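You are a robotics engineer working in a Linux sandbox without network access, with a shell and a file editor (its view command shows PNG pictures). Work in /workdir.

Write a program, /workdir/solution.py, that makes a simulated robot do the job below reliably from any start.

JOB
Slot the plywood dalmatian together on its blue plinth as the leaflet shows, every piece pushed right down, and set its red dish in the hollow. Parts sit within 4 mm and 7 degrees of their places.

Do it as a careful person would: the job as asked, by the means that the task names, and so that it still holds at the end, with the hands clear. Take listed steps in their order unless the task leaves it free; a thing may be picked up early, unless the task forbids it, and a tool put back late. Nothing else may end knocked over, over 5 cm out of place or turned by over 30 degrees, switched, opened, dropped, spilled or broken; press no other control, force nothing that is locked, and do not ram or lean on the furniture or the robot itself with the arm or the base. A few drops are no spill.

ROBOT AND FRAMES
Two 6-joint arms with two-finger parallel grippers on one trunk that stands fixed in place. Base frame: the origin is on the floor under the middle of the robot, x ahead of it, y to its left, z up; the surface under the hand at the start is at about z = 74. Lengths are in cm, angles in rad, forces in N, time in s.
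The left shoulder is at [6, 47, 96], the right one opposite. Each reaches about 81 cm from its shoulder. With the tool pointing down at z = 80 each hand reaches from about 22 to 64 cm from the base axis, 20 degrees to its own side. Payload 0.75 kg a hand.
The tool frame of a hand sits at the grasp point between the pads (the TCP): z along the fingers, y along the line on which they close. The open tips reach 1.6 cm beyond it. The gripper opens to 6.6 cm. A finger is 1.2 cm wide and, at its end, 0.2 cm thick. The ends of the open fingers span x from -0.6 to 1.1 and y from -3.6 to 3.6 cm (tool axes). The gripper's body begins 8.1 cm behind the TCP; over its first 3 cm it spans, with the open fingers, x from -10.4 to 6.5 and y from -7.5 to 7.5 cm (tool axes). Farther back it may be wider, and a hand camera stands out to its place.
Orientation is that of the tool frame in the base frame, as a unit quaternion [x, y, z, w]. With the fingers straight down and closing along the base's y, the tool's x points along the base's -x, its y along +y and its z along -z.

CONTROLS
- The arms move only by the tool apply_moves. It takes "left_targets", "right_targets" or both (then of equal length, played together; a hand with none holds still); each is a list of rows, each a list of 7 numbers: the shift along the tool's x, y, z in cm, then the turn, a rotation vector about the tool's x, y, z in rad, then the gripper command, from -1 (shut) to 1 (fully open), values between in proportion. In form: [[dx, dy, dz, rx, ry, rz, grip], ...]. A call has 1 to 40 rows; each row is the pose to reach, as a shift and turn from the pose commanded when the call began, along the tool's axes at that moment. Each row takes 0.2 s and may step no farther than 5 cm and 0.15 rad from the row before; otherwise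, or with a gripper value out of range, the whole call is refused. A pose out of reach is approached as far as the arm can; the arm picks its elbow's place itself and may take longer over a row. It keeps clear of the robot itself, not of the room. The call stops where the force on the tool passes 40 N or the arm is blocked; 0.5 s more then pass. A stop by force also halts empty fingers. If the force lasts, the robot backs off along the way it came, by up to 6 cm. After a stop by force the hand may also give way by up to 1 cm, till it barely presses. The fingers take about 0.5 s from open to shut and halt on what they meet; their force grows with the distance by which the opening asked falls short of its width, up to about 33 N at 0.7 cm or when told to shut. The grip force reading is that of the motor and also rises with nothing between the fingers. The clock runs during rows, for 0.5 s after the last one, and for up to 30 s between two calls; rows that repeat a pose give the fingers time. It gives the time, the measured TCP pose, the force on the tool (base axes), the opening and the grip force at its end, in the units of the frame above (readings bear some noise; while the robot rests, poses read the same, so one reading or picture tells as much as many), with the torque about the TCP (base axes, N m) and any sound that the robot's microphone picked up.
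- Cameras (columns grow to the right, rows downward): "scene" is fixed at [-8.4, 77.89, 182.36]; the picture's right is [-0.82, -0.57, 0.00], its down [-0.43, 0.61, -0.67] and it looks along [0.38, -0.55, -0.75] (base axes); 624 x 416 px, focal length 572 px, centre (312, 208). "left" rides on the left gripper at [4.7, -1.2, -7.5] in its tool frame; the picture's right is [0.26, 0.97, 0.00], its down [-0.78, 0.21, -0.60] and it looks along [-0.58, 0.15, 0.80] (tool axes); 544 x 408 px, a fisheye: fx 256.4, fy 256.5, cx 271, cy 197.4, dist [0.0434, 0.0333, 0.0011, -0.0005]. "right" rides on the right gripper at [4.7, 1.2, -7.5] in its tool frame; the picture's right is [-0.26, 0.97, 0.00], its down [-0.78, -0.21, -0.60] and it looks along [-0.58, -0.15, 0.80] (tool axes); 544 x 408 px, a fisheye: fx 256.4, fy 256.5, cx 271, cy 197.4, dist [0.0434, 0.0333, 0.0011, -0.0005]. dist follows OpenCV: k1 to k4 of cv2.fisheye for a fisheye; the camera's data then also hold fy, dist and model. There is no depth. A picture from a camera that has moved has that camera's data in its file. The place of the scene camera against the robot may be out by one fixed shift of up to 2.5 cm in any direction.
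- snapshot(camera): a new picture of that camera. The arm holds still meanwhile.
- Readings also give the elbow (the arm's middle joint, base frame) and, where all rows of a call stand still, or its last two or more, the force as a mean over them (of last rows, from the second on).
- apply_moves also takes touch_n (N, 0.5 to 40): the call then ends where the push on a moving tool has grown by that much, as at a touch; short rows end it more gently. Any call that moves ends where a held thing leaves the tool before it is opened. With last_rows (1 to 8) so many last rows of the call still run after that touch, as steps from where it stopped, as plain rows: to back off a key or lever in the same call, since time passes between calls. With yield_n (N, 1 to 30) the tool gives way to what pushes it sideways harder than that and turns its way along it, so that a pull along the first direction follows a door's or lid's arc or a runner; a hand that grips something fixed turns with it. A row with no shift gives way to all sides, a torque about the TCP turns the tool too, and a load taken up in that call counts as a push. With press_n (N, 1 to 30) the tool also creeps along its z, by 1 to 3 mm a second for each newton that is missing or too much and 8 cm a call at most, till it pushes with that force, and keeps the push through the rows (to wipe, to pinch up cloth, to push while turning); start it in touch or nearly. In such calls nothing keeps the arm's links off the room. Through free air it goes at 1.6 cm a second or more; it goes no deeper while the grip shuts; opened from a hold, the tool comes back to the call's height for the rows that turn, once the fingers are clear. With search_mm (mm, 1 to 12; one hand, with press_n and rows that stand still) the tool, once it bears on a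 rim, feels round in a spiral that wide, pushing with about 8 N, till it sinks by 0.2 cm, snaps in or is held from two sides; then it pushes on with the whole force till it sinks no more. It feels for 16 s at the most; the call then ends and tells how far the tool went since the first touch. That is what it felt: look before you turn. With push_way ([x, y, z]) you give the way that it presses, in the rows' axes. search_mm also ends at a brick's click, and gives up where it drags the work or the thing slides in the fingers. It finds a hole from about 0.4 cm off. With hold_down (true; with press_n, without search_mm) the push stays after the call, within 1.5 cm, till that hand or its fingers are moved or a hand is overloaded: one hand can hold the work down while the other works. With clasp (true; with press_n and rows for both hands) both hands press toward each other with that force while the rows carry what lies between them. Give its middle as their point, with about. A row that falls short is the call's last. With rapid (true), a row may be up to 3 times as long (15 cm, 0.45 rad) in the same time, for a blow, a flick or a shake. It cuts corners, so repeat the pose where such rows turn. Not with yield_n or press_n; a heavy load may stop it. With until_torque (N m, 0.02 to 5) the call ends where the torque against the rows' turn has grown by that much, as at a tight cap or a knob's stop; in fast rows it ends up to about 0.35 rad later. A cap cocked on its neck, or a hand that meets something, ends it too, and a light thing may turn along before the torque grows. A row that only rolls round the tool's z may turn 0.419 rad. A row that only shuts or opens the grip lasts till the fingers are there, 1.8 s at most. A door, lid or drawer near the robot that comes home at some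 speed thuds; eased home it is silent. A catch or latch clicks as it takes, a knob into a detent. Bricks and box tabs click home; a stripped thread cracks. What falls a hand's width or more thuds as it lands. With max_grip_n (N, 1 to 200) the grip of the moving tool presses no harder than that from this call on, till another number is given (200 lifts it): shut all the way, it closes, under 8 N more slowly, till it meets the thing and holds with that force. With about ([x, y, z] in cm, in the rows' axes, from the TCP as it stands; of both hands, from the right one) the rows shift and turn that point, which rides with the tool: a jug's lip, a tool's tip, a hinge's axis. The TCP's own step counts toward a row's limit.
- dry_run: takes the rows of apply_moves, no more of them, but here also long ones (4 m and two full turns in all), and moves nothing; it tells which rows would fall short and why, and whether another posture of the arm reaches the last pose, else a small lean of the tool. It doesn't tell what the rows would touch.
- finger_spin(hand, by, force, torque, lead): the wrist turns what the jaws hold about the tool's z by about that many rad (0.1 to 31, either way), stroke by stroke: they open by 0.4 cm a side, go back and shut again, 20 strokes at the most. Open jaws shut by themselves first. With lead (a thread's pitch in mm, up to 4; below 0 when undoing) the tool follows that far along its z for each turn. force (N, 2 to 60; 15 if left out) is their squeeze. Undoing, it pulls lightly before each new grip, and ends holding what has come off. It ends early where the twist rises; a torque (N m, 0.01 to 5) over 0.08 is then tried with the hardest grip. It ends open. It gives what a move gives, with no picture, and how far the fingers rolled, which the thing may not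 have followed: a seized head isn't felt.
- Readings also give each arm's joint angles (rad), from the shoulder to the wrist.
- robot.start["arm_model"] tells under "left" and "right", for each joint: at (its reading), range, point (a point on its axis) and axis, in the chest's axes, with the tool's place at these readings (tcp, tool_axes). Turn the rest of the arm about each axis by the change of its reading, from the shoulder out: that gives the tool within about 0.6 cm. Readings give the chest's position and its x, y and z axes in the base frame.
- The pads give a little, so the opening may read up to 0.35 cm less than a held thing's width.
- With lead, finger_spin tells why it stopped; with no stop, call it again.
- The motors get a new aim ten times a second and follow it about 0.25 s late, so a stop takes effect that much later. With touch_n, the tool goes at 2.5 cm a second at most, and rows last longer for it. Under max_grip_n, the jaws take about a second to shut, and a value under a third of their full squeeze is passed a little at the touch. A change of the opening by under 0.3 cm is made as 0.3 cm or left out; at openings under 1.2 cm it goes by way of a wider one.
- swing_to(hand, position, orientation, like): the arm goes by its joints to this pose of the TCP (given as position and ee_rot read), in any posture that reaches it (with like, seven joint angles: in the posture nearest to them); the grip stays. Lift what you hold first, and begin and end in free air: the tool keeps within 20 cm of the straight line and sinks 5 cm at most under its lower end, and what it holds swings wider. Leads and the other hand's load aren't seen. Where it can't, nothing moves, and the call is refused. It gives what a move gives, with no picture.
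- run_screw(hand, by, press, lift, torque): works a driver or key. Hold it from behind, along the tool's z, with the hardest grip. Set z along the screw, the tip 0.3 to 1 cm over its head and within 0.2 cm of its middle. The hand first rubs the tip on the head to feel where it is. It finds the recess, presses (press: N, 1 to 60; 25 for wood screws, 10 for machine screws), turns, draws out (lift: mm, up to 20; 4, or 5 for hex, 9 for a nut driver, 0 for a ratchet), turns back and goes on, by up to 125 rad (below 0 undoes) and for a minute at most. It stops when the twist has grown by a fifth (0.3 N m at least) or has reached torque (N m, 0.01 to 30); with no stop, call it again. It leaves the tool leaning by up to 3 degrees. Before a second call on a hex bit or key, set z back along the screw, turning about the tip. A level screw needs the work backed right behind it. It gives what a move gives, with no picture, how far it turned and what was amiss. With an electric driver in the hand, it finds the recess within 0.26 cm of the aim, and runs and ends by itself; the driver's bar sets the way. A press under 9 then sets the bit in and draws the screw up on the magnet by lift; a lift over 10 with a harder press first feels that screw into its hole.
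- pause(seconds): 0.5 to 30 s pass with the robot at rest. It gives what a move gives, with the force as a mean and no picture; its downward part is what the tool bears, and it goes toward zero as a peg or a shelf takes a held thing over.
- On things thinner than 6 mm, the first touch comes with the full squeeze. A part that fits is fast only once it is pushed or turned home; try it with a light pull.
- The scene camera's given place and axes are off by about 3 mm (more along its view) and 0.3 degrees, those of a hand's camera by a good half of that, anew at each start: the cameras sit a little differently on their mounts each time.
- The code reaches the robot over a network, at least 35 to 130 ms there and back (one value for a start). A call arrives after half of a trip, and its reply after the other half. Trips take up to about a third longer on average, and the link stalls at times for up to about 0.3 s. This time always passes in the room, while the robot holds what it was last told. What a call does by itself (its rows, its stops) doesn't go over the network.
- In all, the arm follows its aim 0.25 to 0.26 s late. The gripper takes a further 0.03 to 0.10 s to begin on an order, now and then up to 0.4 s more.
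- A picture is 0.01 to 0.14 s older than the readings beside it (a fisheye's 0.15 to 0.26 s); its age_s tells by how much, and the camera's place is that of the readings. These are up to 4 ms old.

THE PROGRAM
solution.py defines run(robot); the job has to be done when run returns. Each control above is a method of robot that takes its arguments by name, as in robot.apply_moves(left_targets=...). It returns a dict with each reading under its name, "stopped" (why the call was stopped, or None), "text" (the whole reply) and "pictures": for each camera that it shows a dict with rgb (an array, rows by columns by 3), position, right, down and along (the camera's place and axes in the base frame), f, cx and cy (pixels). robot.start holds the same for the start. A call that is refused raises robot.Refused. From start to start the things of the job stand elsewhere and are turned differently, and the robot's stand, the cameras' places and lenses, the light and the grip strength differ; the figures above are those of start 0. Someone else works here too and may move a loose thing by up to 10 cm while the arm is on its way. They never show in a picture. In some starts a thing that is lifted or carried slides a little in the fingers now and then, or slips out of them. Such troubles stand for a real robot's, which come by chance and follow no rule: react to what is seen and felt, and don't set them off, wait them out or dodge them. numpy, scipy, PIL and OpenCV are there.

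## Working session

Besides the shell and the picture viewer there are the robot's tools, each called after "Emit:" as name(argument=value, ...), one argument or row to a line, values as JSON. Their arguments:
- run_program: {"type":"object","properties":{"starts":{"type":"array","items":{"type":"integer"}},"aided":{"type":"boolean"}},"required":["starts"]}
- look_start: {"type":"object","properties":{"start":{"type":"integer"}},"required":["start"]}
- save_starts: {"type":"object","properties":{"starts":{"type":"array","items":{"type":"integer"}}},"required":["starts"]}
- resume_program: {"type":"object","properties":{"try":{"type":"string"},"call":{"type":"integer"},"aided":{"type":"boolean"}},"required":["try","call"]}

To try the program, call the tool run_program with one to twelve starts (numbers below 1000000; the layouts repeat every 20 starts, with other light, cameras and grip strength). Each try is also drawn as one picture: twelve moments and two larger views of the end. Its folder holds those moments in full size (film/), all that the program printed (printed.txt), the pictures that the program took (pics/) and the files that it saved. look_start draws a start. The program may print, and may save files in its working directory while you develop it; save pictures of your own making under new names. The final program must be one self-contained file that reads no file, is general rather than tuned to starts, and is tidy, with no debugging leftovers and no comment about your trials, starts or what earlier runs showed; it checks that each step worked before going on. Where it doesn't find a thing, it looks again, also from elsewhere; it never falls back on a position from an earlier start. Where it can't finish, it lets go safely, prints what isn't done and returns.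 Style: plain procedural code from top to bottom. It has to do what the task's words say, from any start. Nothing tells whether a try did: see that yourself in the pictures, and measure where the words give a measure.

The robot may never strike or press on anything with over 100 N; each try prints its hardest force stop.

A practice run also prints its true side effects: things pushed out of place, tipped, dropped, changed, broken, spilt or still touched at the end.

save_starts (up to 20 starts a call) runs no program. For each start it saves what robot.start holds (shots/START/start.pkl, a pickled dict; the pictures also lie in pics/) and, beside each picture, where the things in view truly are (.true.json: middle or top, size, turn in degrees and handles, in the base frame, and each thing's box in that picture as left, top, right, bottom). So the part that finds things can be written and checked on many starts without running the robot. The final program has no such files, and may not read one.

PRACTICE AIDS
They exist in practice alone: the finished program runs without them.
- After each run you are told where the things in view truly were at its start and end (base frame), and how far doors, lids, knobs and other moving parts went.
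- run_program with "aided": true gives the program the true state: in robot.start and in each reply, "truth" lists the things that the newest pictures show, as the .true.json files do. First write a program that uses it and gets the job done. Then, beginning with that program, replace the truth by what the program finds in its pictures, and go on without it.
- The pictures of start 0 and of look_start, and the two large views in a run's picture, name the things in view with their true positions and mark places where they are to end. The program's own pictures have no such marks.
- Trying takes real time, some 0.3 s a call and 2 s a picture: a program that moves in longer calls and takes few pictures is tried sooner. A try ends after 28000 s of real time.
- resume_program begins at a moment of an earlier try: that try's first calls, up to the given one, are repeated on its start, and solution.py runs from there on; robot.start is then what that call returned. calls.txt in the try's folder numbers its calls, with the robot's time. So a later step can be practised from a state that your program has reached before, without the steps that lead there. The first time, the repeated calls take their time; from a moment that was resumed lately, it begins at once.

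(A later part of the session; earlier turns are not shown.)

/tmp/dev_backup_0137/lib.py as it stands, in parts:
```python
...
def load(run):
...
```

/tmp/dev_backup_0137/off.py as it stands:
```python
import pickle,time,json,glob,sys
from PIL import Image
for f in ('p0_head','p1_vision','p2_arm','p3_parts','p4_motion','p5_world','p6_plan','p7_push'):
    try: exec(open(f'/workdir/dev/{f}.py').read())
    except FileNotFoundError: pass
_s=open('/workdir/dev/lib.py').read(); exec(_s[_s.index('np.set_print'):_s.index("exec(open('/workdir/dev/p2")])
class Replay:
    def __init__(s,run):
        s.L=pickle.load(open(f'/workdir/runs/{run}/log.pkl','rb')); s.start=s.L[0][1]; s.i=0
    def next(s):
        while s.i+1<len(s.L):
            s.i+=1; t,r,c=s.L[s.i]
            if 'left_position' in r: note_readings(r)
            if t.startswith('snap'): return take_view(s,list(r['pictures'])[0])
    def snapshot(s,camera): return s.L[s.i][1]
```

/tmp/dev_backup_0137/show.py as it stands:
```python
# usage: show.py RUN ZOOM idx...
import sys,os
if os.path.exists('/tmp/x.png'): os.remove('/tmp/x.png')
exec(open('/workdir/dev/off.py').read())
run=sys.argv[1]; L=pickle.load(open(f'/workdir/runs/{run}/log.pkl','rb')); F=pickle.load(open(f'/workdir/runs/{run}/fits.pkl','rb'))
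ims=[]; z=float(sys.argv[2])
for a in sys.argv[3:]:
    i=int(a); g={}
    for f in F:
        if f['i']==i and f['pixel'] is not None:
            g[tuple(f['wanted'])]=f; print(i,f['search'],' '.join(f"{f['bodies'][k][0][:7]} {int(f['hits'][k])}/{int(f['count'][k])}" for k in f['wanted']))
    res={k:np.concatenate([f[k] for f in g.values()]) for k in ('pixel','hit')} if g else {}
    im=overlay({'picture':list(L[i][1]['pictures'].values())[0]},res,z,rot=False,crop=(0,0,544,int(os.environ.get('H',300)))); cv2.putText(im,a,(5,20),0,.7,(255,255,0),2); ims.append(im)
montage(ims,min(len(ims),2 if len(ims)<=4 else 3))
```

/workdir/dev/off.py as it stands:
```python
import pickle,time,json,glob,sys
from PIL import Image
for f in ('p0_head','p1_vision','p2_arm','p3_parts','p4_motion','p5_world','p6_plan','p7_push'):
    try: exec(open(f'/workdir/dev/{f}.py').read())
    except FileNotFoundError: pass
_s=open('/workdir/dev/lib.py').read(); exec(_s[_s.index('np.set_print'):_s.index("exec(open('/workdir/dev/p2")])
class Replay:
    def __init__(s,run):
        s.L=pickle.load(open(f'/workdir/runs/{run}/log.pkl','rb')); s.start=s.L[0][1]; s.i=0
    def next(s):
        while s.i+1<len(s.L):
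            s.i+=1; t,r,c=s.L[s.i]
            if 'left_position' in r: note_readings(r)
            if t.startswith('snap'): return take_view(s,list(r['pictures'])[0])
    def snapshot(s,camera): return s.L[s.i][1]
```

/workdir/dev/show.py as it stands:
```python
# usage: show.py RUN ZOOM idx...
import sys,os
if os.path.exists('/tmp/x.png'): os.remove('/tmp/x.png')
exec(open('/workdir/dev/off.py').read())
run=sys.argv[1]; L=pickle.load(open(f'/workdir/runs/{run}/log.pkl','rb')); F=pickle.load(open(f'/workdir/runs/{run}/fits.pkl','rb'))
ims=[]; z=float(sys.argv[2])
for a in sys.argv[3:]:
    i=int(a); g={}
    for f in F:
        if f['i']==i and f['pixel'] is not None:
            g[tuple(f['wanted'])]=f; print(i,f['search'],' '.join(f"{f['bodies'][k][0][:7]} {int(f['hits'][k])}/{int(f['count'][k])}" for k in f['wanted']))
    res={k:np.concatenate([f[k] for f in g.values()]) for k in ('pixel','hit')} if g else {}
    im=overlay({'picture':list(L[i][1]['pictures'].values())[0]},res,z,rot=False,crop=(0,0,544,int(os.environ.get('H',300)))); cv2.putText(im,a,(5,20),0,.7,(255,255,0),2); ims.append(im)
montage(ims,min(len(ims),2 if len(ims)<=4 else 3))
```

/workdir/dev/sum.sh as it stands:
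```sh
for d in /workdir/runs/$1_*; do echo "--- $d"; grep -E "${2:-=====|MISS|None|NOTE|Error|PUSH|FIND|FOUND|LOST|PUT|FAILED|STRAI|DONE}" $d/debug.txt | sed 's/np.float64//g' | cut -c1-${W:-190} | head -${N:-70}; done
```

```bash
cd /workdir; grep -v shove runs/020_start12/debug.txt | sed 's/np.float64//g' | cut -c1-220 | head -150
```

```text
survey [[ 53.01   3.11 211.89]
 [ 53.84  36.45 270.33]
 [ 56.78 -24.68 268.01]] 34.50 72.50
##### dish 18
PUSH 33 right ((0, 6.5, 90), 20, (6.0)) [8] [ 53.14   3.22 212.12] [ 1.82 -5.72 -4.66] [ 0.95 -5.86 -3.94] [1.92]
PUSH 45 right ((13.3, -6.5, -90), 0, (3.0)) [7] [ 49.33   7.9  208.15] [-0.36  2.97 13.95] [-0.88  3.32 15.15] [3.03]
FIND plinth [ 47.86   3.4  231.07]
FOUND #62 [ 48.38   3.12 227.55]
PUSH 62 left ((-15, 0, 180), -20, (4.5)) [26] [ 51.86   5.44 223.  ] [ 4.32 -1.24  8.07] [ 4.13 -0.68  4.55] [2.46]
PUSH 78 left ((-15, -4.8, 180), -20, (4.5)) [22] [ 48.27   3.28 227.89] [ 4.38 -0.96 15.17] [ 4.26 -0.01 10.29] [0.96]
PUSH 90 left ((-15, -4.8, 180), -20, (1.5)) [0] [ 45.73   0.04 238.64] [ 1.43 -0.45  5.06] [ 2.06 -0.1   3.98] [0.39]
NOTE 95 stopped in row 5 (right hand): the force on the tool passed its limit at 47 N (the readings are from after the stop); the commanded pose is now the measured one ['stopped in row 5 (right hand): the force on the t
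NOTE 97 stopped in row 3 (right hand): the force on the tool passed its limit at 42 N (the readings are from after the stop); the commanded pose is now the measured one ['stopped in row 3 (right hand): the force on the t
PUSH 100 right ((15, 4.8, 0), 20, (4.5)) [0] [ 44.58  -1.71 242.73] [-4.24 -1.5  -0.98] [0.   0.04 0.05] [0.34]
PUSH 113 right ((15, -4.8, 0), 0, (4.5)) [1] [ 44.59  -1.74 242.74] [-4.49  0.3  -7.55] [-5.01  0.28 -8.19] [1.97]
PUSH 129 left ((-15, -4.8, 180), -20, (3.0)) [3] [ 47.13   2.54 234.71] [ 2.89 -0.77 10.12] [ 3.29 -0.24  7.88] [0.9]
PUSH 140 right ((15, 4.8, 0), 20, (3.0)) [0] [ 45.    -0.02 242.8 ] [-2.82 -1.01 -0.65] [-2.98 -0.14  3.46] [0.24]
PUSH 152 right ((0, 6.5, 90), 20, (1.5)) [8] [ 46.2    2.67 246.28] [ 0.5  -1.41 -1.17] [-0.04 -1.14 -1.78] [1.81]
PUSH 163 left ((-15, -4.8, 180), -20, (1.5)) [3] [ 45.19   3.19 244.75] [ 1.43 -0.45  5.06] [ 1.44 -0.19  3.88] [1.11]
PUSH 182 left ((-15, 0, 180), -20, (9.0)) [3] [ 44.41   1.85 248.63] [ 8.78 -1.85 16.15] [ 8.8  -0.2   9.41] [0.54]
PUSH 192 left ((-13.3, 6.5, 90), -20, (1.5)) [23] [ 40.99  -6.39 257.91] [-0.42 -1.44  7.72] [ 0.11 -1.39  5.73] [0.48]
PUSH 200 right ((15, 0, 0), 0, (4.5)) [0] [ 39.71  -6.18 263.82] [-4.5  0.   0. ] [0.01 0.03 0.03] [0.66]
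PUSH 211 right ((15, 4.8, 0), 0, (1.5)) [4] [ 39.68  -6.24 263.82] [-1.5  -0.03  2.52] [-1.54  0.08  2.93] [1.01]
===== dish (30, 19.1, array([ 0.08, -0.43,  2.  ])) 447.70 212
rack #214 [544/675 s11 d[0.02 0.05 0.04 0.57 0.52 0.2 ]] 0.82 False
at grip [-0.14 -0.17 -0.01 -0.14 -0.01  0.48]
opening 4.16
  held #218 [86/103 s0 d[0.04 0.02 0.07 0.77 0.52 0.49]] 1 0.82 [ 0.15  0.04  0.05  1.43 -0.54 -0.44]
  held #220 [83/109 s0 d[0.04 0.02 0.07 0.61 0.48 0.49]] 1 0.75 [-0.01 -0.01 -0.01  0.37  0.59  0.25]
  dog #220 [75/114 s11 d[0.03 0.02 0.04 0.26 0.34 0.22]] [] [[-0.09 -0.31  1.64 -0.07 -0.37  1.65 -0.01 -0.35  1.67 -0.03 -0.29  1.65]] []
  held #222 [86/109 s0 d[0.04 0.02 0.07 0.62 0.47 0.49]] 1 0.78 [ 0.   -0.01  0.    0.03  0.16  0.08]
  dog #222 [72/112 s8 d[0.02 0.02 0.05 0.24 0.37 0.22]] [] [[-0.09 -0.02  0.96 -0.09 -0.06  0.97 -0.05 -0.05  0.98 -0.06 -0.01  0.97]] []
settled 0.95 [[0.1  0.14 0.95 0.1  0.14 0.96 0.1  0.14 0.94 0.1  0.14 0.94]] 228
  held #229 [81/108 s0 d[0.04 0.02 0.07 0.64 0.47 0.49]] 1 0.74 [ 0.   -0.01  0.01  0.02  0.14  0.06]
down 0.47 [[0.05 0.16 0.63 0.05 0.16 0.64 0.05 0.16 0.63 0.05 0.16 0.63]] [-4.1, -6.6, 1.4]
  held #231 [84/108 s0 d[0.04 0.02 0.07 0.61 0.48 0.49]] 1 0.77 [ 0.   -0.02  0.01 -0.02  0.19  0.09]
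down 0.00 [[-0.08  0.14  0.41 -0.08  0.12  0.43 -0.06  0.13  0.4  -0.06  0.15  0.38]] [1.0, 0.7, 3.4]
  held #233 [78/106 s0 d[0.05 0.02 0.1  0.59 0.66 0.49]] 8 0.71 [ 0.   -0.05  0.03 -0.95  0.14  0.15]
down -0.47 [[-0.05  0.04 -0.12 -0.04  0.03 -0.12 -0.04  0.03 -0.1  -0.04  0.04 -0.11]] [1.4, 3.1, 4.5]
press [[-0.15  0.05 -0.17 -0.16  0.06 -0.15 -0.17  0.06 -0.16 -0.16  0.05 -0.18]] [-1.8, -3.2, 6.0]
relaxed [[-0.08  0.06 -0.15 -0.08  0.05 -0.14 -0.08  0.05 -0.14 -0.08  0.06 -0.16]] [4.8, 9.3, -3.4]
placed #238 [230/289 s7 d[0.02 0.06 0.05 0.59 0.58 0.2 ]] 0.81 [-0.02  0.   -0.11 -0.89  0.34 -0.  ]
##### front legs 238
PUSH 249 right ((15, 4.8, 0), 20, (3.0)) [6] [ 39.86  -4.6  266.87] [-2.82 -1.01 -0.65] [-2.9  -0.21  3.59] [0.44]
PUSH 260 right ((15, -4.8, 0), 0, (3.0)) [6] [ 39.8   -1.57 270.33] [-3.    0.13 -5.04] [-3.68  0.21 -5.34] [1.2]
===== front legs (25, 4.0, array([-0.59,  9.69,  0.  ])) 545.00 261
rack #263 [636/770 s31 d[0.07 0.04 0.03 0.18 0.21 0.5 ]] 0.95 False
at grip [-0.19  0.12  0.14  0.29  0.05  0.35]
opening 0.35
  held #270 [133/162 s0 d[0.08 0.02 0.1  0.16 0.82 0.28]] 1 0.81 [ 0.03 -0.01  0.18 -0.06 -0.1   0.02]
  held #272 [119/168 s0 d[0.06 0.02 0.09 0.16 0.61 0.23]] 8 0.70 [ 0.   -0.    0.08 -0.28 -0.17  0.13]
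  dog #272 [259/288 s5 d[0.03 0.03 0.04 0.74 1.29 0.6 ]] [] [[0.31 0.34 3.32 0.35 0.34 3.37]] []
  held #274 [115/165 s0 d[0.06 0.02 0.09 0.16 0.75 0.23]] 8 0.69 [-0.02 -0.    0.01  0.01 -0.17 -0.14]
  dog #274 [290/325 s2 d[0.03 0.03 0.03 0.65 1.02 0.59]] [] [[0.12 0.13 1.57 0.11 0.13 1.57]] []
settled 1.50 [[-0.06 -0.11  1.4  -0.07 -0.11  1.4 ]] 276
down 0.75 [[ 0.05 -0.06  0.81  0.04 -0.06  0.8 ]] [0.0, -0.8, 1.9]
down 0.00 [[0.   0.01 0.09 0.01 0.01 0.09]] [-0.1, 0.3, 1.6]
press [[ 0.07 -0.02 -0.11  0.06 -0.02 -0.13]] [-1.5, 2.0, 6.9]
relaxed [[-0.09  0.04 -0.11 -0.11  0.04 -0.1 ]] [-1.2, 3.6, 1.3]
placed #283 [409/448 s3 d[0.03 0.03 0.04 0.74 1.3  0.6 ]] 0.92 [ 0.09 -0.76  0.08 -0.7  -0.62 -2.85]
##### hind legs 283
===== hind legs (30, 3.7, array([-0.74,  9.65,  0.  ])) 594.30 284
rack #285 [697/871 s16 d[0.07 0.05 0.02 0.17 0.22 0.52]] 0.88 False
at grip [-0.19 -0.07  0.03  0.4  -0.05 -0.21]
opening 0.35
  held #291 [144/155 s0 d[0.05 0.02 0.09 0.14 0.76 0.23]] 1 0.92 [ 0.05  0.    0.05 -0.12 -0.23  0.23]
  held #295 [149/184 s0 d[0.05 0.01 0.09 0.12 0.77 0.19]] 1 0.80 [ 0.02 -0.    0.05 -0.28 -0.03  0.07]
  dog None #295
FIND plinth [ 39.95   2.17 264.89]
FOUND #297 [ 39.84   2.21 264.83]
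  held #299 [146/185 s0 d[0.05 0.01 0.09 0.12 0.78 0.19]] 1 0.78 [-0.01 -0.01  0.   -0.06  0.04 -0.12]
  dog None #299
FIND plinth [ 39.84   2.21 264.83]
FOUND #301 [ 39.89   2.23 264.98]
  held #303 [148/184 s0 d[0.05 0.01 0.09 0.12 0.77 0.19]] 1 0.80 [-0.   -0.01  0.   -0.03  0.01 -0.09]
  dog None #303
FIND plinth [ 39.89   2.23 264.98]
FOUND #305 [ 39.84   2.17 264.9 ]
PUT BACK hind legs
  held #307 [150/163 s0 d[0.05 0.01 0.09 0.14 0.86 0.21]] 1 0.91 [-0.04 -0.02 -0.01  0.04 -0.09 -0.3 ]
  dog #307 [486/632 s14 d[0.03 0.02 0.03 0.1  0.13 0.09]] [] [[ 0.06 -0.4   1.86  0.05 -0.33  1.95]] []
  held #309 [148/162 s0 d[0.05 0.01 0.09 0.14 0.77 0.2 ]] 1 0.91 [ 0.06 -0.01 -0.02  0.08  0.    0.29]
  dog #309 [501/641 s14 d[0.03 0.02 0.02 0.1  0.16 0.09]] [] [[ 0.6  -0.06  1.2   0.6  -0.1   1.26]] []
settled 1.55 [[0.04 0.09 1.62 0.04 0.09 1.62]] 313
down 0.77 [[0.12 0.14 1.07 0.12 0.15 1.1 ]] [6.0, 0.5, 6.4]
down 0.20 [[-0.07  0.1   0.46 -0.07  0.08  0.45]] [2.6, 0.2, 1.7]
down 0.00 [[-0.06  0.05  0.16 -0.06  0.04  0.16]] [4.3, -0.9, 1.4]
press [[-0.19  0.11  0.02 -0.19  0.12 -0.  ]] [-4.8, 0.1, 5.6]
relaxed [[-0.08  0.05 -0.01 -0.08  0.03 -0.02]] [-10.5, 0.4, 0.8]
===== hind legs (25, 3.7, array([-0.59,  9.69,  0.  ])) 689.00 321
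rack #321 [646/787 s9 d[0.08 0.05 0.03 0.18 0.21 0.55]] 0.92 False
at grip [-0.07  0.12 -0.27 -0.11  0.02  0.29]
opening 0.35
  held #325 [142/156 s0 d[0.06 0.02 0.09 0.13 0.58 0.23]] 1 0.90 [-0.1  -0.03 -0.1   0.36 -0.07 -0.33]
  held #329 [157/185 s0 d[0.05 0.01 0.09 0.12 0.73 0.2 ]] 1 0.84 [-0.11 -0.02  0.08 -0.33 -0.33 -0.37]
  dog None #329
FIND plinth [ 39.82   2.15 264.9 ]
FOUND #331 [ 39.81   2.21 264.94]
  held #333 [152/181 s0 d[0.04 0.01 0.09 0.12 0.63 0.19]] 1 0.83 [ 0.03  0.    0.01 -0.07 -0.09  0.23]
  dog None #333
FIND plinth [ 39.81   2.21 264.94]
FOUND #335 [ 39.84   2.21 265.02]
  held #337 [155/181 s0 d[0.04 0.01 0.09 0.12 0.75 0.2 ]] 1 0.85 [-0.02 -0.    0.   -0.02  0.01 -0.1 ]
  dog None #337
FIND plinth [ 39.84   2.21 265.02]
FOUND #339 [ 39.83   2.2  264.95]
PUT BACK hind legs
  held #341 [144/164 s0 d[0.04 0.02 0.09 0.14 0.49 0.23]] 1 0.87 [ 0.07 -0.01 -0.06  0.23  0.04  0.31]
  dog #341 [508/631 s4 d[0.04 0.02 0.03 0.1  0.16 0.08]] [] [[ 0.23 -0.34  1.73  0.22 -0.27  1.85]] []
  held #343 [146/161 s0 d[0.04 0.02 0.09 0.14 0.58 0.23]] 1 0.90 [ 0.06  0.    0.    0.07 -0.24  0.38]
  dog #343 [499/634 s9 d[0.04 0.02 0.03 0.11 0.18 0.08]] [] [[0.34 0.05 1.11 0.34 0.01 1.2 ]] []
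settled 1.55 [[ 0.06 -0.1   1.43  0.06 -0.09  1.41]] 346
down 0.77 [[0.04 0.03 1.1  0.04 0.04 1.09]] [0.4, 0.8, 4.2]
down 0.20 [[-0.07  0.24  1.03 -0.07  0.25  1.03]] [4.3, 0.9, 11.4]
MISS 1.03
  held #349 [134/155 s0 d[0.05 0.02 0.09 0.14 0.68 0.23]] 1 0.86 [ 0.05  0.    0.02 -0.21  0.12  0.21]
  dog #349 [509/626 s8 d[0.04 0.02 0.02 0.1  0.18 0.08]] [] [[ 0.13 -0.22  1.04  0.13 -0.23  1.04]] []
settled 1.38 [[ 0.12 -0.1   1.15  0.12 -0.1   1.15]] 352
down 0.69 [[ 0.11 -0.02  1.02  0.11 -0.02  1.02]] [-8.2, 0.2, 2.4]
down 0.12 [[ 0.06 -0.01  0.31  0.06 -0.03  0.3 ]] [0.9, 0.0, 1.9]
down 0.00 [[ 0.07 -0.02  0.18  0.07 -0.04  0.17]] [-1.8, 0.1, 2.1]
press [[ 0.05  0.06 -0.18  0.05  0.06 -0.19]] [0.5, 1.0, 6.9]
relaxed [[ 0.02  0.12 -0.1   0.02  0.1  -0.11]] [9.4, 0.0, -0.8]
===== hind legs (25, 3.6, array([-0.59,  9.69,  0.  ])) 779.90 360
rack #360 [666/797 s6 d[0.07 0.05 0.03 0.18 0.22 0.54]] 0.88 False
at grip [-0.1  -0.06  0.2   0.34 -0.06  0.48]
opening 0.35
  held #365 [145/158 s0 d[0.05 0.02 0.09 0.13 0.58 0.22]] 1 0.91 [ 0.01 -0.03 -0.04  0.3   0.11 -0.06]
  held #369 [149/180 s0 d[0.04 0.01 0.08 0.12 0.61 0.19]] 1 0.82 [-0.09 -0.    0.09 -0.35 -0.34 -0.48]
  dog None #369
FIND plinth [ 39.83   2.17 264.95]
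FOUND #371 [ 39.86   2.2  264.96]
  held #373 [148/182 s0 d[0.04 0.01 0.08 0.12 0.7  0.19]] 1 0.80 [ 0.01  0.    0.01 -0.07 -0.05  0.03]
  dog None #373
FIND plinth [ 39.86   2.2  264.96]
FOUND #375 [ 39.82   2.14 265.02]
  held #377 [150/179 s0 d[0.04 0.01 0.08 0.12 0.68 0.19]] 1 0.83 [ 0.02 -0.01 -0.    0.01 -0.05  0.1 ]
  dog None #377
FIND plinth [ 39.82   2.14 265.02]
FOUND #379 [ 39.77   2.07 264.97]
PUT BACK hind legs
  held #381 [149/162 s0 d[0.04 0.02 0.08 0.16 0.82 0.24]] 1 0.91 [ 0.02 -0.01 -0.03  0.13 -0.15 -0.03]
  dog #381 [496/631 s1 d[0.04 0.02 0.03 0.1  0.16 0.08]] [] [[ 0.07 -0.64  1.82  0.07 -0.59  1.87]] []
  held #383 [145/156 s0 d[0.04 0.01 0.08 0.14 0.75 0.22]] 1 0.92 [ 0.06 -0.01 -0.03  0.21 -0.08  0.27]
  dog #383 [496/634 s7 d[0.03 0.02 0.02 0.11 0.17 0.09]] [] [[0.5  0.07 1.13 0.5  0.   1.22]] []
settled 1.55 [[ 0.   -0.    1.28  0.    0.    1.27]] 386
down 0.77 [[-0.02  0.29  1.15 -0.02  0.3   1.15]] [-0.1, 0.3, 1.8]
down 0.25 [[-0.03  0.51  1.14 -0.03  0.53  1.14]] [9.0, 1.4, 5.6]
MISS 1.14
  held #389 [148/165 s0 d[0.04 0.01 0.09 0.13 0.53 0.2 ]] 1 0.89 [ 0.04 -0.03 -0.02  0.17 -0.08  0.2 ]
```

```bash
cd /workdir; H=408 python3 dev/show.py 020_start12 1.3 283 295 299 297; cat dev/refit.py
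```

```text
283 False plinth 173/177 front l 106/162 dish 87/108
283 True plinth 174/178 front l 107/164 dish 85/107
283 True plinth 174/179 front l 147/161 dish 87/108
295 False hind le 149/184
295 False plinth 113/136 front l 117/288 dish 36/55
295 True plinth 114/136 front l 119/290 dish 31/53
295 True plinth 109/135 front l 111/283 dish 20/54
299 False hind le 146/185
299 False plinth 107/130 front l 119/277 dish 30/58
299 True plinth 104/129 front l 118/279 dish 30/58
299 True plinth 108/134 front l 119/280 dish 18/54
297 True plinth 224/246 front l 11/38 dish 3/17
# usage: refit.py RUN... : runs the recorded fits again with the present code
exec(open('/workdir/dev/off.py').read())
import collections
names=list(COLOURS)
def fits(run):
    L=pickle.load(open(f'/workdir/runs/{run}/log.pkl','rb')); F=pickle.load(open(f'/workdir/runs/{run}/fits.pkl','rb')); seen=set()
    for f in F:
        key=(f['i'],tuple(f['wanted']))
        if key in seen or f['pixel'] is None: continue
        seen.add(key)
        v=make_view(list(L[f['i']][1]['pictures'].values())[0],f['mount'],f['opening']); v['pivot']=f['pivot']
        yield f,v
def again(f,v): return fit(v,f['camera'],f['sigma'],[(SHAPES[n],T) for n,T in f['bodies']],f['wanted'],f['loose'],f['search'])
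if __name__=='__main__':
  D=collections.defaultdict(list); S=collections.defaultdict(list)
  for run in sys.argv[1:]:
    for f,v in fits(run):
        r=again(f,v)
        if 'edges' not in r: continue
        w=f['wanted']; sh=r['hits'][w].sum()/r['count'][w].sum(); S[f['bodies'][w[0]][0]].append((round(float(sh),2),int(r['count'][w].sum()),run[4:],f['i']))
        if sh<.5: continue
        e=r['edges']; ch=read_at(v['log'],(r['pixel'][:,None]+e['normal'][:,None]*np.array([-1,1])[:,None]))
        for l,h,c,wo in zip(e['label'],r['hit'],ch,e['worth']):
            if l[0]>l[1]: l=l[::-1]; c=c[::-1]
            D[(l[0],l[1])].append((wo,h,*(c[1]-c[0])))
  for k,x in sorted(D.items(),key=lambda i:-len(i[1]))[:40]:
    x=np.array(x); print(f'{names[k[0]]:10s}{names[k[1]]:10s}{len(x):6d}',round(x[:,0].mean(),2),round(np.average(x[:,1],weights=x[:,0]),2),'exp',(LOG_COLOURS[k[1]]-LOG_COLOURS[k[0]])*SHARPNESS,'obs',np.median(x[:,2:],0),'sd',x[:,2:].std(0))
  for k,x in S.items(): print(k,len(x),np.median([a[0] for a in x]),sorted(x)[:4])
```

View /tmp/x.png

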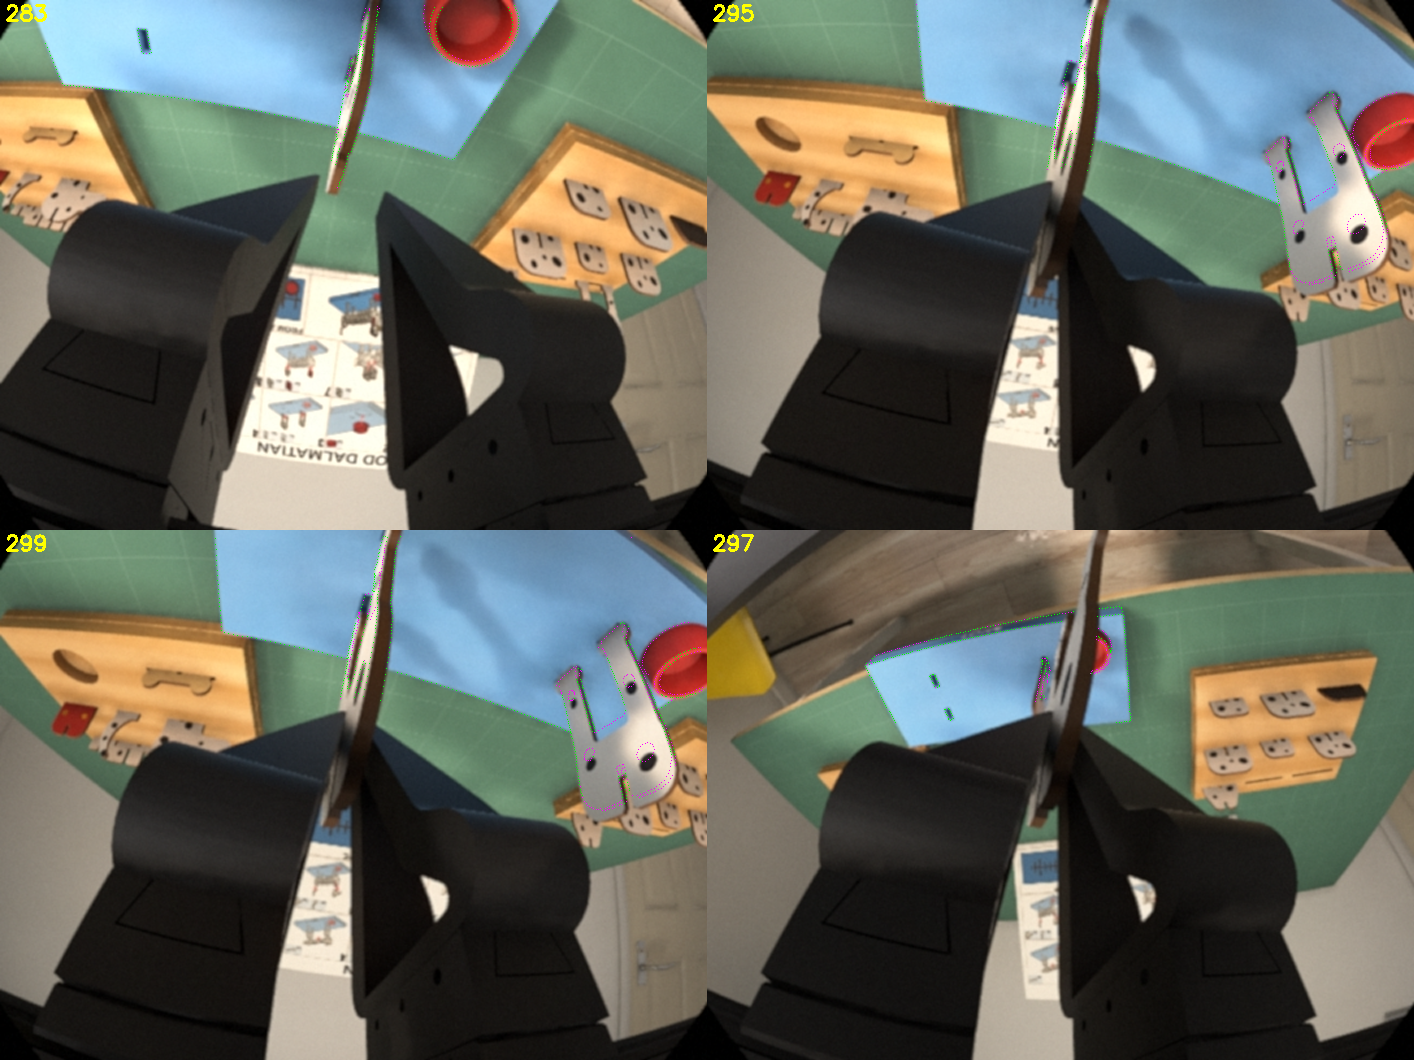

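```bash
cd /workdir; H=408 python3 dev/show.py 020_start0 1.3 262 267 281 290; python3 - <<'E'
import pickle
L=pickle.load(open('runs/020_start0/log.pkl','rb'))
for i in list(range(263,271))+list(range(278,285)):
    t,r,c=L[i]
    d=[x for x in r.get('truth',[]) if 'dish' in x['name']]
    print(i,t,r.get('clock'),r.get('right_position'),r.get('right_gripper_width'),r.get('right_grasp_force'),r.get('right_force'),[(x['centre'],x.get('tilt'),x.get('size')) for x in d], [l for l in r.get('text','').split('\n') if 'sound' in l or 'hear' in l])
E
cat runs/020_start0/printed.txt | head; sed -n 260,272p runs/020_start0/calls.txt | cut -c1-200
```

```text
262 False rack 79/80 backbon 96/127 head 0/0 tail 75/84 collar 71/119 bone 27/32 dish 137/158
267 False dish 73/109
267 True dish 90/109
281 False dish 78/104
290 True rack 86/87 backbon 99/120 head 0/0 tail 67/76 collar 74/119 bone 0/31 dish 11/157
290 True rack 86/87 backbon 99/119 head 0/0 tail 67/75 collar 72/119 bone 0/31 dish 39/157
263 apply_moves 550.2 [38.06, -30.79, 78.25] 6.56 0.0 [-3.0, -0.8, 5.4] [([38.6, -30.9, 76.4], 0, [4.6, 4.6, 2.4])] []
264 apply_moves 551.4 [38.04, -30.82, 78.26] 6.59 0.2 [0.9, 1.8, -2.8] [([38.6, -30.9, 76.4], 0, [4.6, 4.6, 2.4])] []
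265 apply_moves 553.6 [38.04, -30.93, 78.28] 4.26 12.5 [3.8, 1.5, -0.1] [([38.5, -31.0, 76.4], 0, [4.6, 4.6, 2.4])] []
266 apply_moves 555.8 [37.83, -31.34, 80.35] 4.22 16.1 [-0.8, 0.7, -3.6] [([38.3, -31.4, 78.5], 3, [4.6, 4.6, 2.4])] []
267 snap  None None None None None [([38.3, -31.4, 78.5], 3, [4.6, 4.6, 2.4])] []
268 apply_moves 557.9 [37.52, -31.71, 84.53] 1.92 0.2 [0.3, -0.1, -2.6] [([38.6, -30.9, 76.4], 0, [4.6, 4.6, 2.4])] []
269 apply_moves 564.2 [29.59, -4.89, 81.55] 6.56 0.0 [0.0, 0.6, 1.7] [([38.6, -30.9, 76.4], 0, [4.6, 4.6, 2.4])] []
270 snap  None None None None None [([38.6, -30.9, 76.4], 0, [4.6, 4.6, 2.4])] []
278 apply_moves 579.6 [38.04, -31.06, 78.26] 6.56 0.0 [-3.6, -2.2, 5.0] [([38.6, -30.9, 76.4], 0, [4.6, 4.6, 2.4])] []
279 apply_moves 581.8 [38.28, -30.96, 78.25] 4.16 12.4 [-0.8, 0.7, 2.6] [([38.6, -30.9, 76.5], 2, [4.6, 4.6, 2.4])] []
280 apply_moves 583.9 [38.32, -31.08, 80.78] 4.16 16.0 [0.1, -0.9, -3.2] [([38.6, -31.1, 79.0], 2, [4.6, 4.6, 2.4])] []
281 snap  None None None None None [([38.6, -31.1, 79.0], 2, [4.6, 4.6, 2.4])] []
282 apply_moves 588.2 [35.72, -17.87, 84.69] 1.73 0.1 [1.0, 0.4, 0.2] [([36.4, -21.5, 78.6], 31, [4.6, 4.6, 2.4])] []
283 apply_moves 592.8 [29.57, -4.77, 81.64] 6.56 0.0 [-1.0, 1.3, 2.0] [([36.4, -21.5, 78.6], 31, [4.6, 4.6, 2.4])] []
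284 snap  None None None None None [([36.4, -21.5, 78.6], 31, [4.6, 4.6, 2.4])] []
260 542.8 s apply_moves
261 548.5 s apply_moves
262 548.6 s snapshot
263 550.2 s apply_moves
264 551.4 s apply_moves
265 553.6 s apply_moves
266 555.8 s apply_moves
267 556.0 s snapshot
268 557.9 s apply_moves
269 564.2 s apply_moves
270 564.3 s snapshot
271 566.9 s apply_moves
272 567.1 s snapshot
```

View /tmp/x.png

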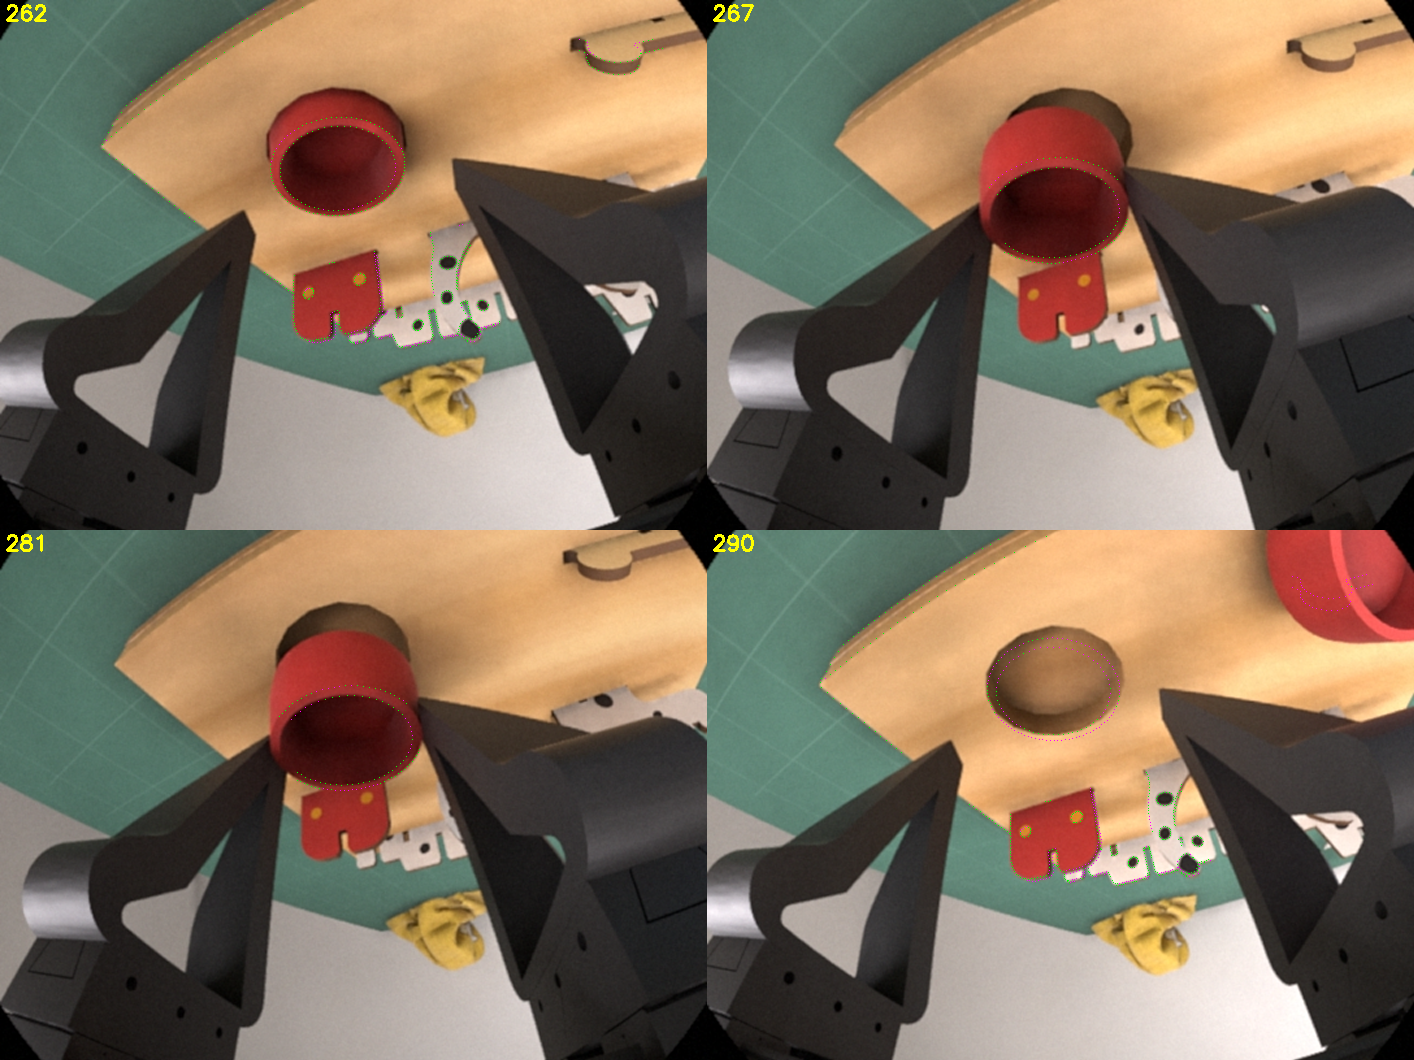

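```bash
cd /workdir; python3 - <<'E'
import re,glob,numpy as np
for d in sorted(glob.glob('runs/019_*')+glob.glob('runs/020_*')+glob.glob('runs/018_*')):
    name=None; prev=''
    out=[]
    for l in open(d+'/debug.txt'):
        if l.startswith('#####'): name=' '.join(l.split()[1:-1])
        m=re.match(r'  held #(\d+) .*\] (\d) (\d\.\d+) \[(.*)\]\s*$',l)
        if m:
            v=np.array(m.group(4).split(),float)
            if np.linalg.norm(v[:3])>0.3 or np.linalg.norm(v[3:])>3: out.append(f"{name} #{m.group(1)} after '{prev[:8]}' slip{m.group(2)} {m.group(3)} {v}")
        prev=l
    print(d); print('\n'.join('   '+o for o in out))
E
```

```text
runs/018_start11

runs/018_start15
   dish #110 after 'opening ' slip3 0.84 [ 0.09  0.01 -0.03  5.43  0.42 -0.5 ]
runs/018_start5
   dish #45 after 'opening ' slip1 0.92 [ 0.05 -0.05 -0.04  4.07  0.37 -0.37]
runs/019_start11
   dish #138 after 'down 0.0' slip1 0.79 [-0.01  0.01  0.12 -5.4  -0.28 -0.33]
runs/019_start15
   dish #158 after 'down 0.4' slip8 0.72 [-0.01 -0.05  0.11 -6.23  0.8  -0.13]
runs/019_start5
   dish #46 after 'opening ' slip8 0.71 [-0.07  0.16 -0.05  5.01 -0.1   0.28]
runs/020_start0

runs/020_start1
   dish #102 after 'opening ' slip3 0.89 [ 0.04  0.04 -0.03  7.48  1.97 -0.3 ]
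   dish #131 after 'down 0.0' slip8 0.64 [-0.02 -0.    0.17  2.44  2.39 -1.6 ]
runs/020_start12

runs/020_start17
   dish #220 after 'opening ' slip8 0.69 [ 0.12 -0.01  0.1   5.95 -0.48  0.19]
runs/020_start19
   dish #136 after 'down 0.4' slip1 0.76 [ 0.02 -0.02  0.1   2.61 -1.72 -0.35]
   dish #138 after 'down 0.0' slip3 0.75 [-0.02 -0.05  0.23  4.98 -1.47 -0.18]
runs/020_start2
   dish #183 after 'opening ' slip8 0.62 [ 0.09 -0.07  0.14  3.5  -0.03  0.17]
   front legs #245 after 'MISS 0.6' slip1 0.91 [-0.28 -0.04 -0.1   0.7   0.04 -1.62]
runs/020_start3
   dish #86 after 'down 0.4' slip3 0.86 [-0.01  0.05  0.02  8.68  0.13 -0.7 ]
   dish #88 after 'down 0.0' slip8 0.71 [ 0.01  0.09  0.07  9.78 -0.67 -0.37]
   backbone #184 after 'down 1.6' slip3 0.91 [-0.21 -0.12 -0.01 -0.05 -0.03 -4.92]
   backbone #192 after 'down 1.6' slip3 0.81 [ 0.   -0.14 -0.01  0.1   0.05 -3.44]
   rump #422 after 'opening ' slip8 0.63 [-0.47 -0.2  -0.06  0.24  0.1  -9.35]
runs/020_start4
   dish #122 after 'opening ' slip8 0.72 [0.04 0.06 0.06 2.98 0.41 0.3 ]
   dish #167 after 'down 0.5' slip3 0.74 [-0.05 -0.09  0.05 -3.99  0.93  0.2 ]
   dish #169 after 'down 0.0' slip3 0.72 [-0.04 -0.   -0.01 -3.52  1.29  0.49]
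   front legs #279 after 'opening ' slip1 0.79 [-0.34 -0.05  0.05 -0.04 -0.33 -1.8 ]
   front legs #282 after '  held #' slip8 0.85 [ 0.01 -1.53  0.12 -0.39 -0.12  0.86]
runs/020_start6
   dish #100 after 'opening ' slip3 0.77 [ 0.06 -0.03  0.1   4.25 -0.28  0.12]
```

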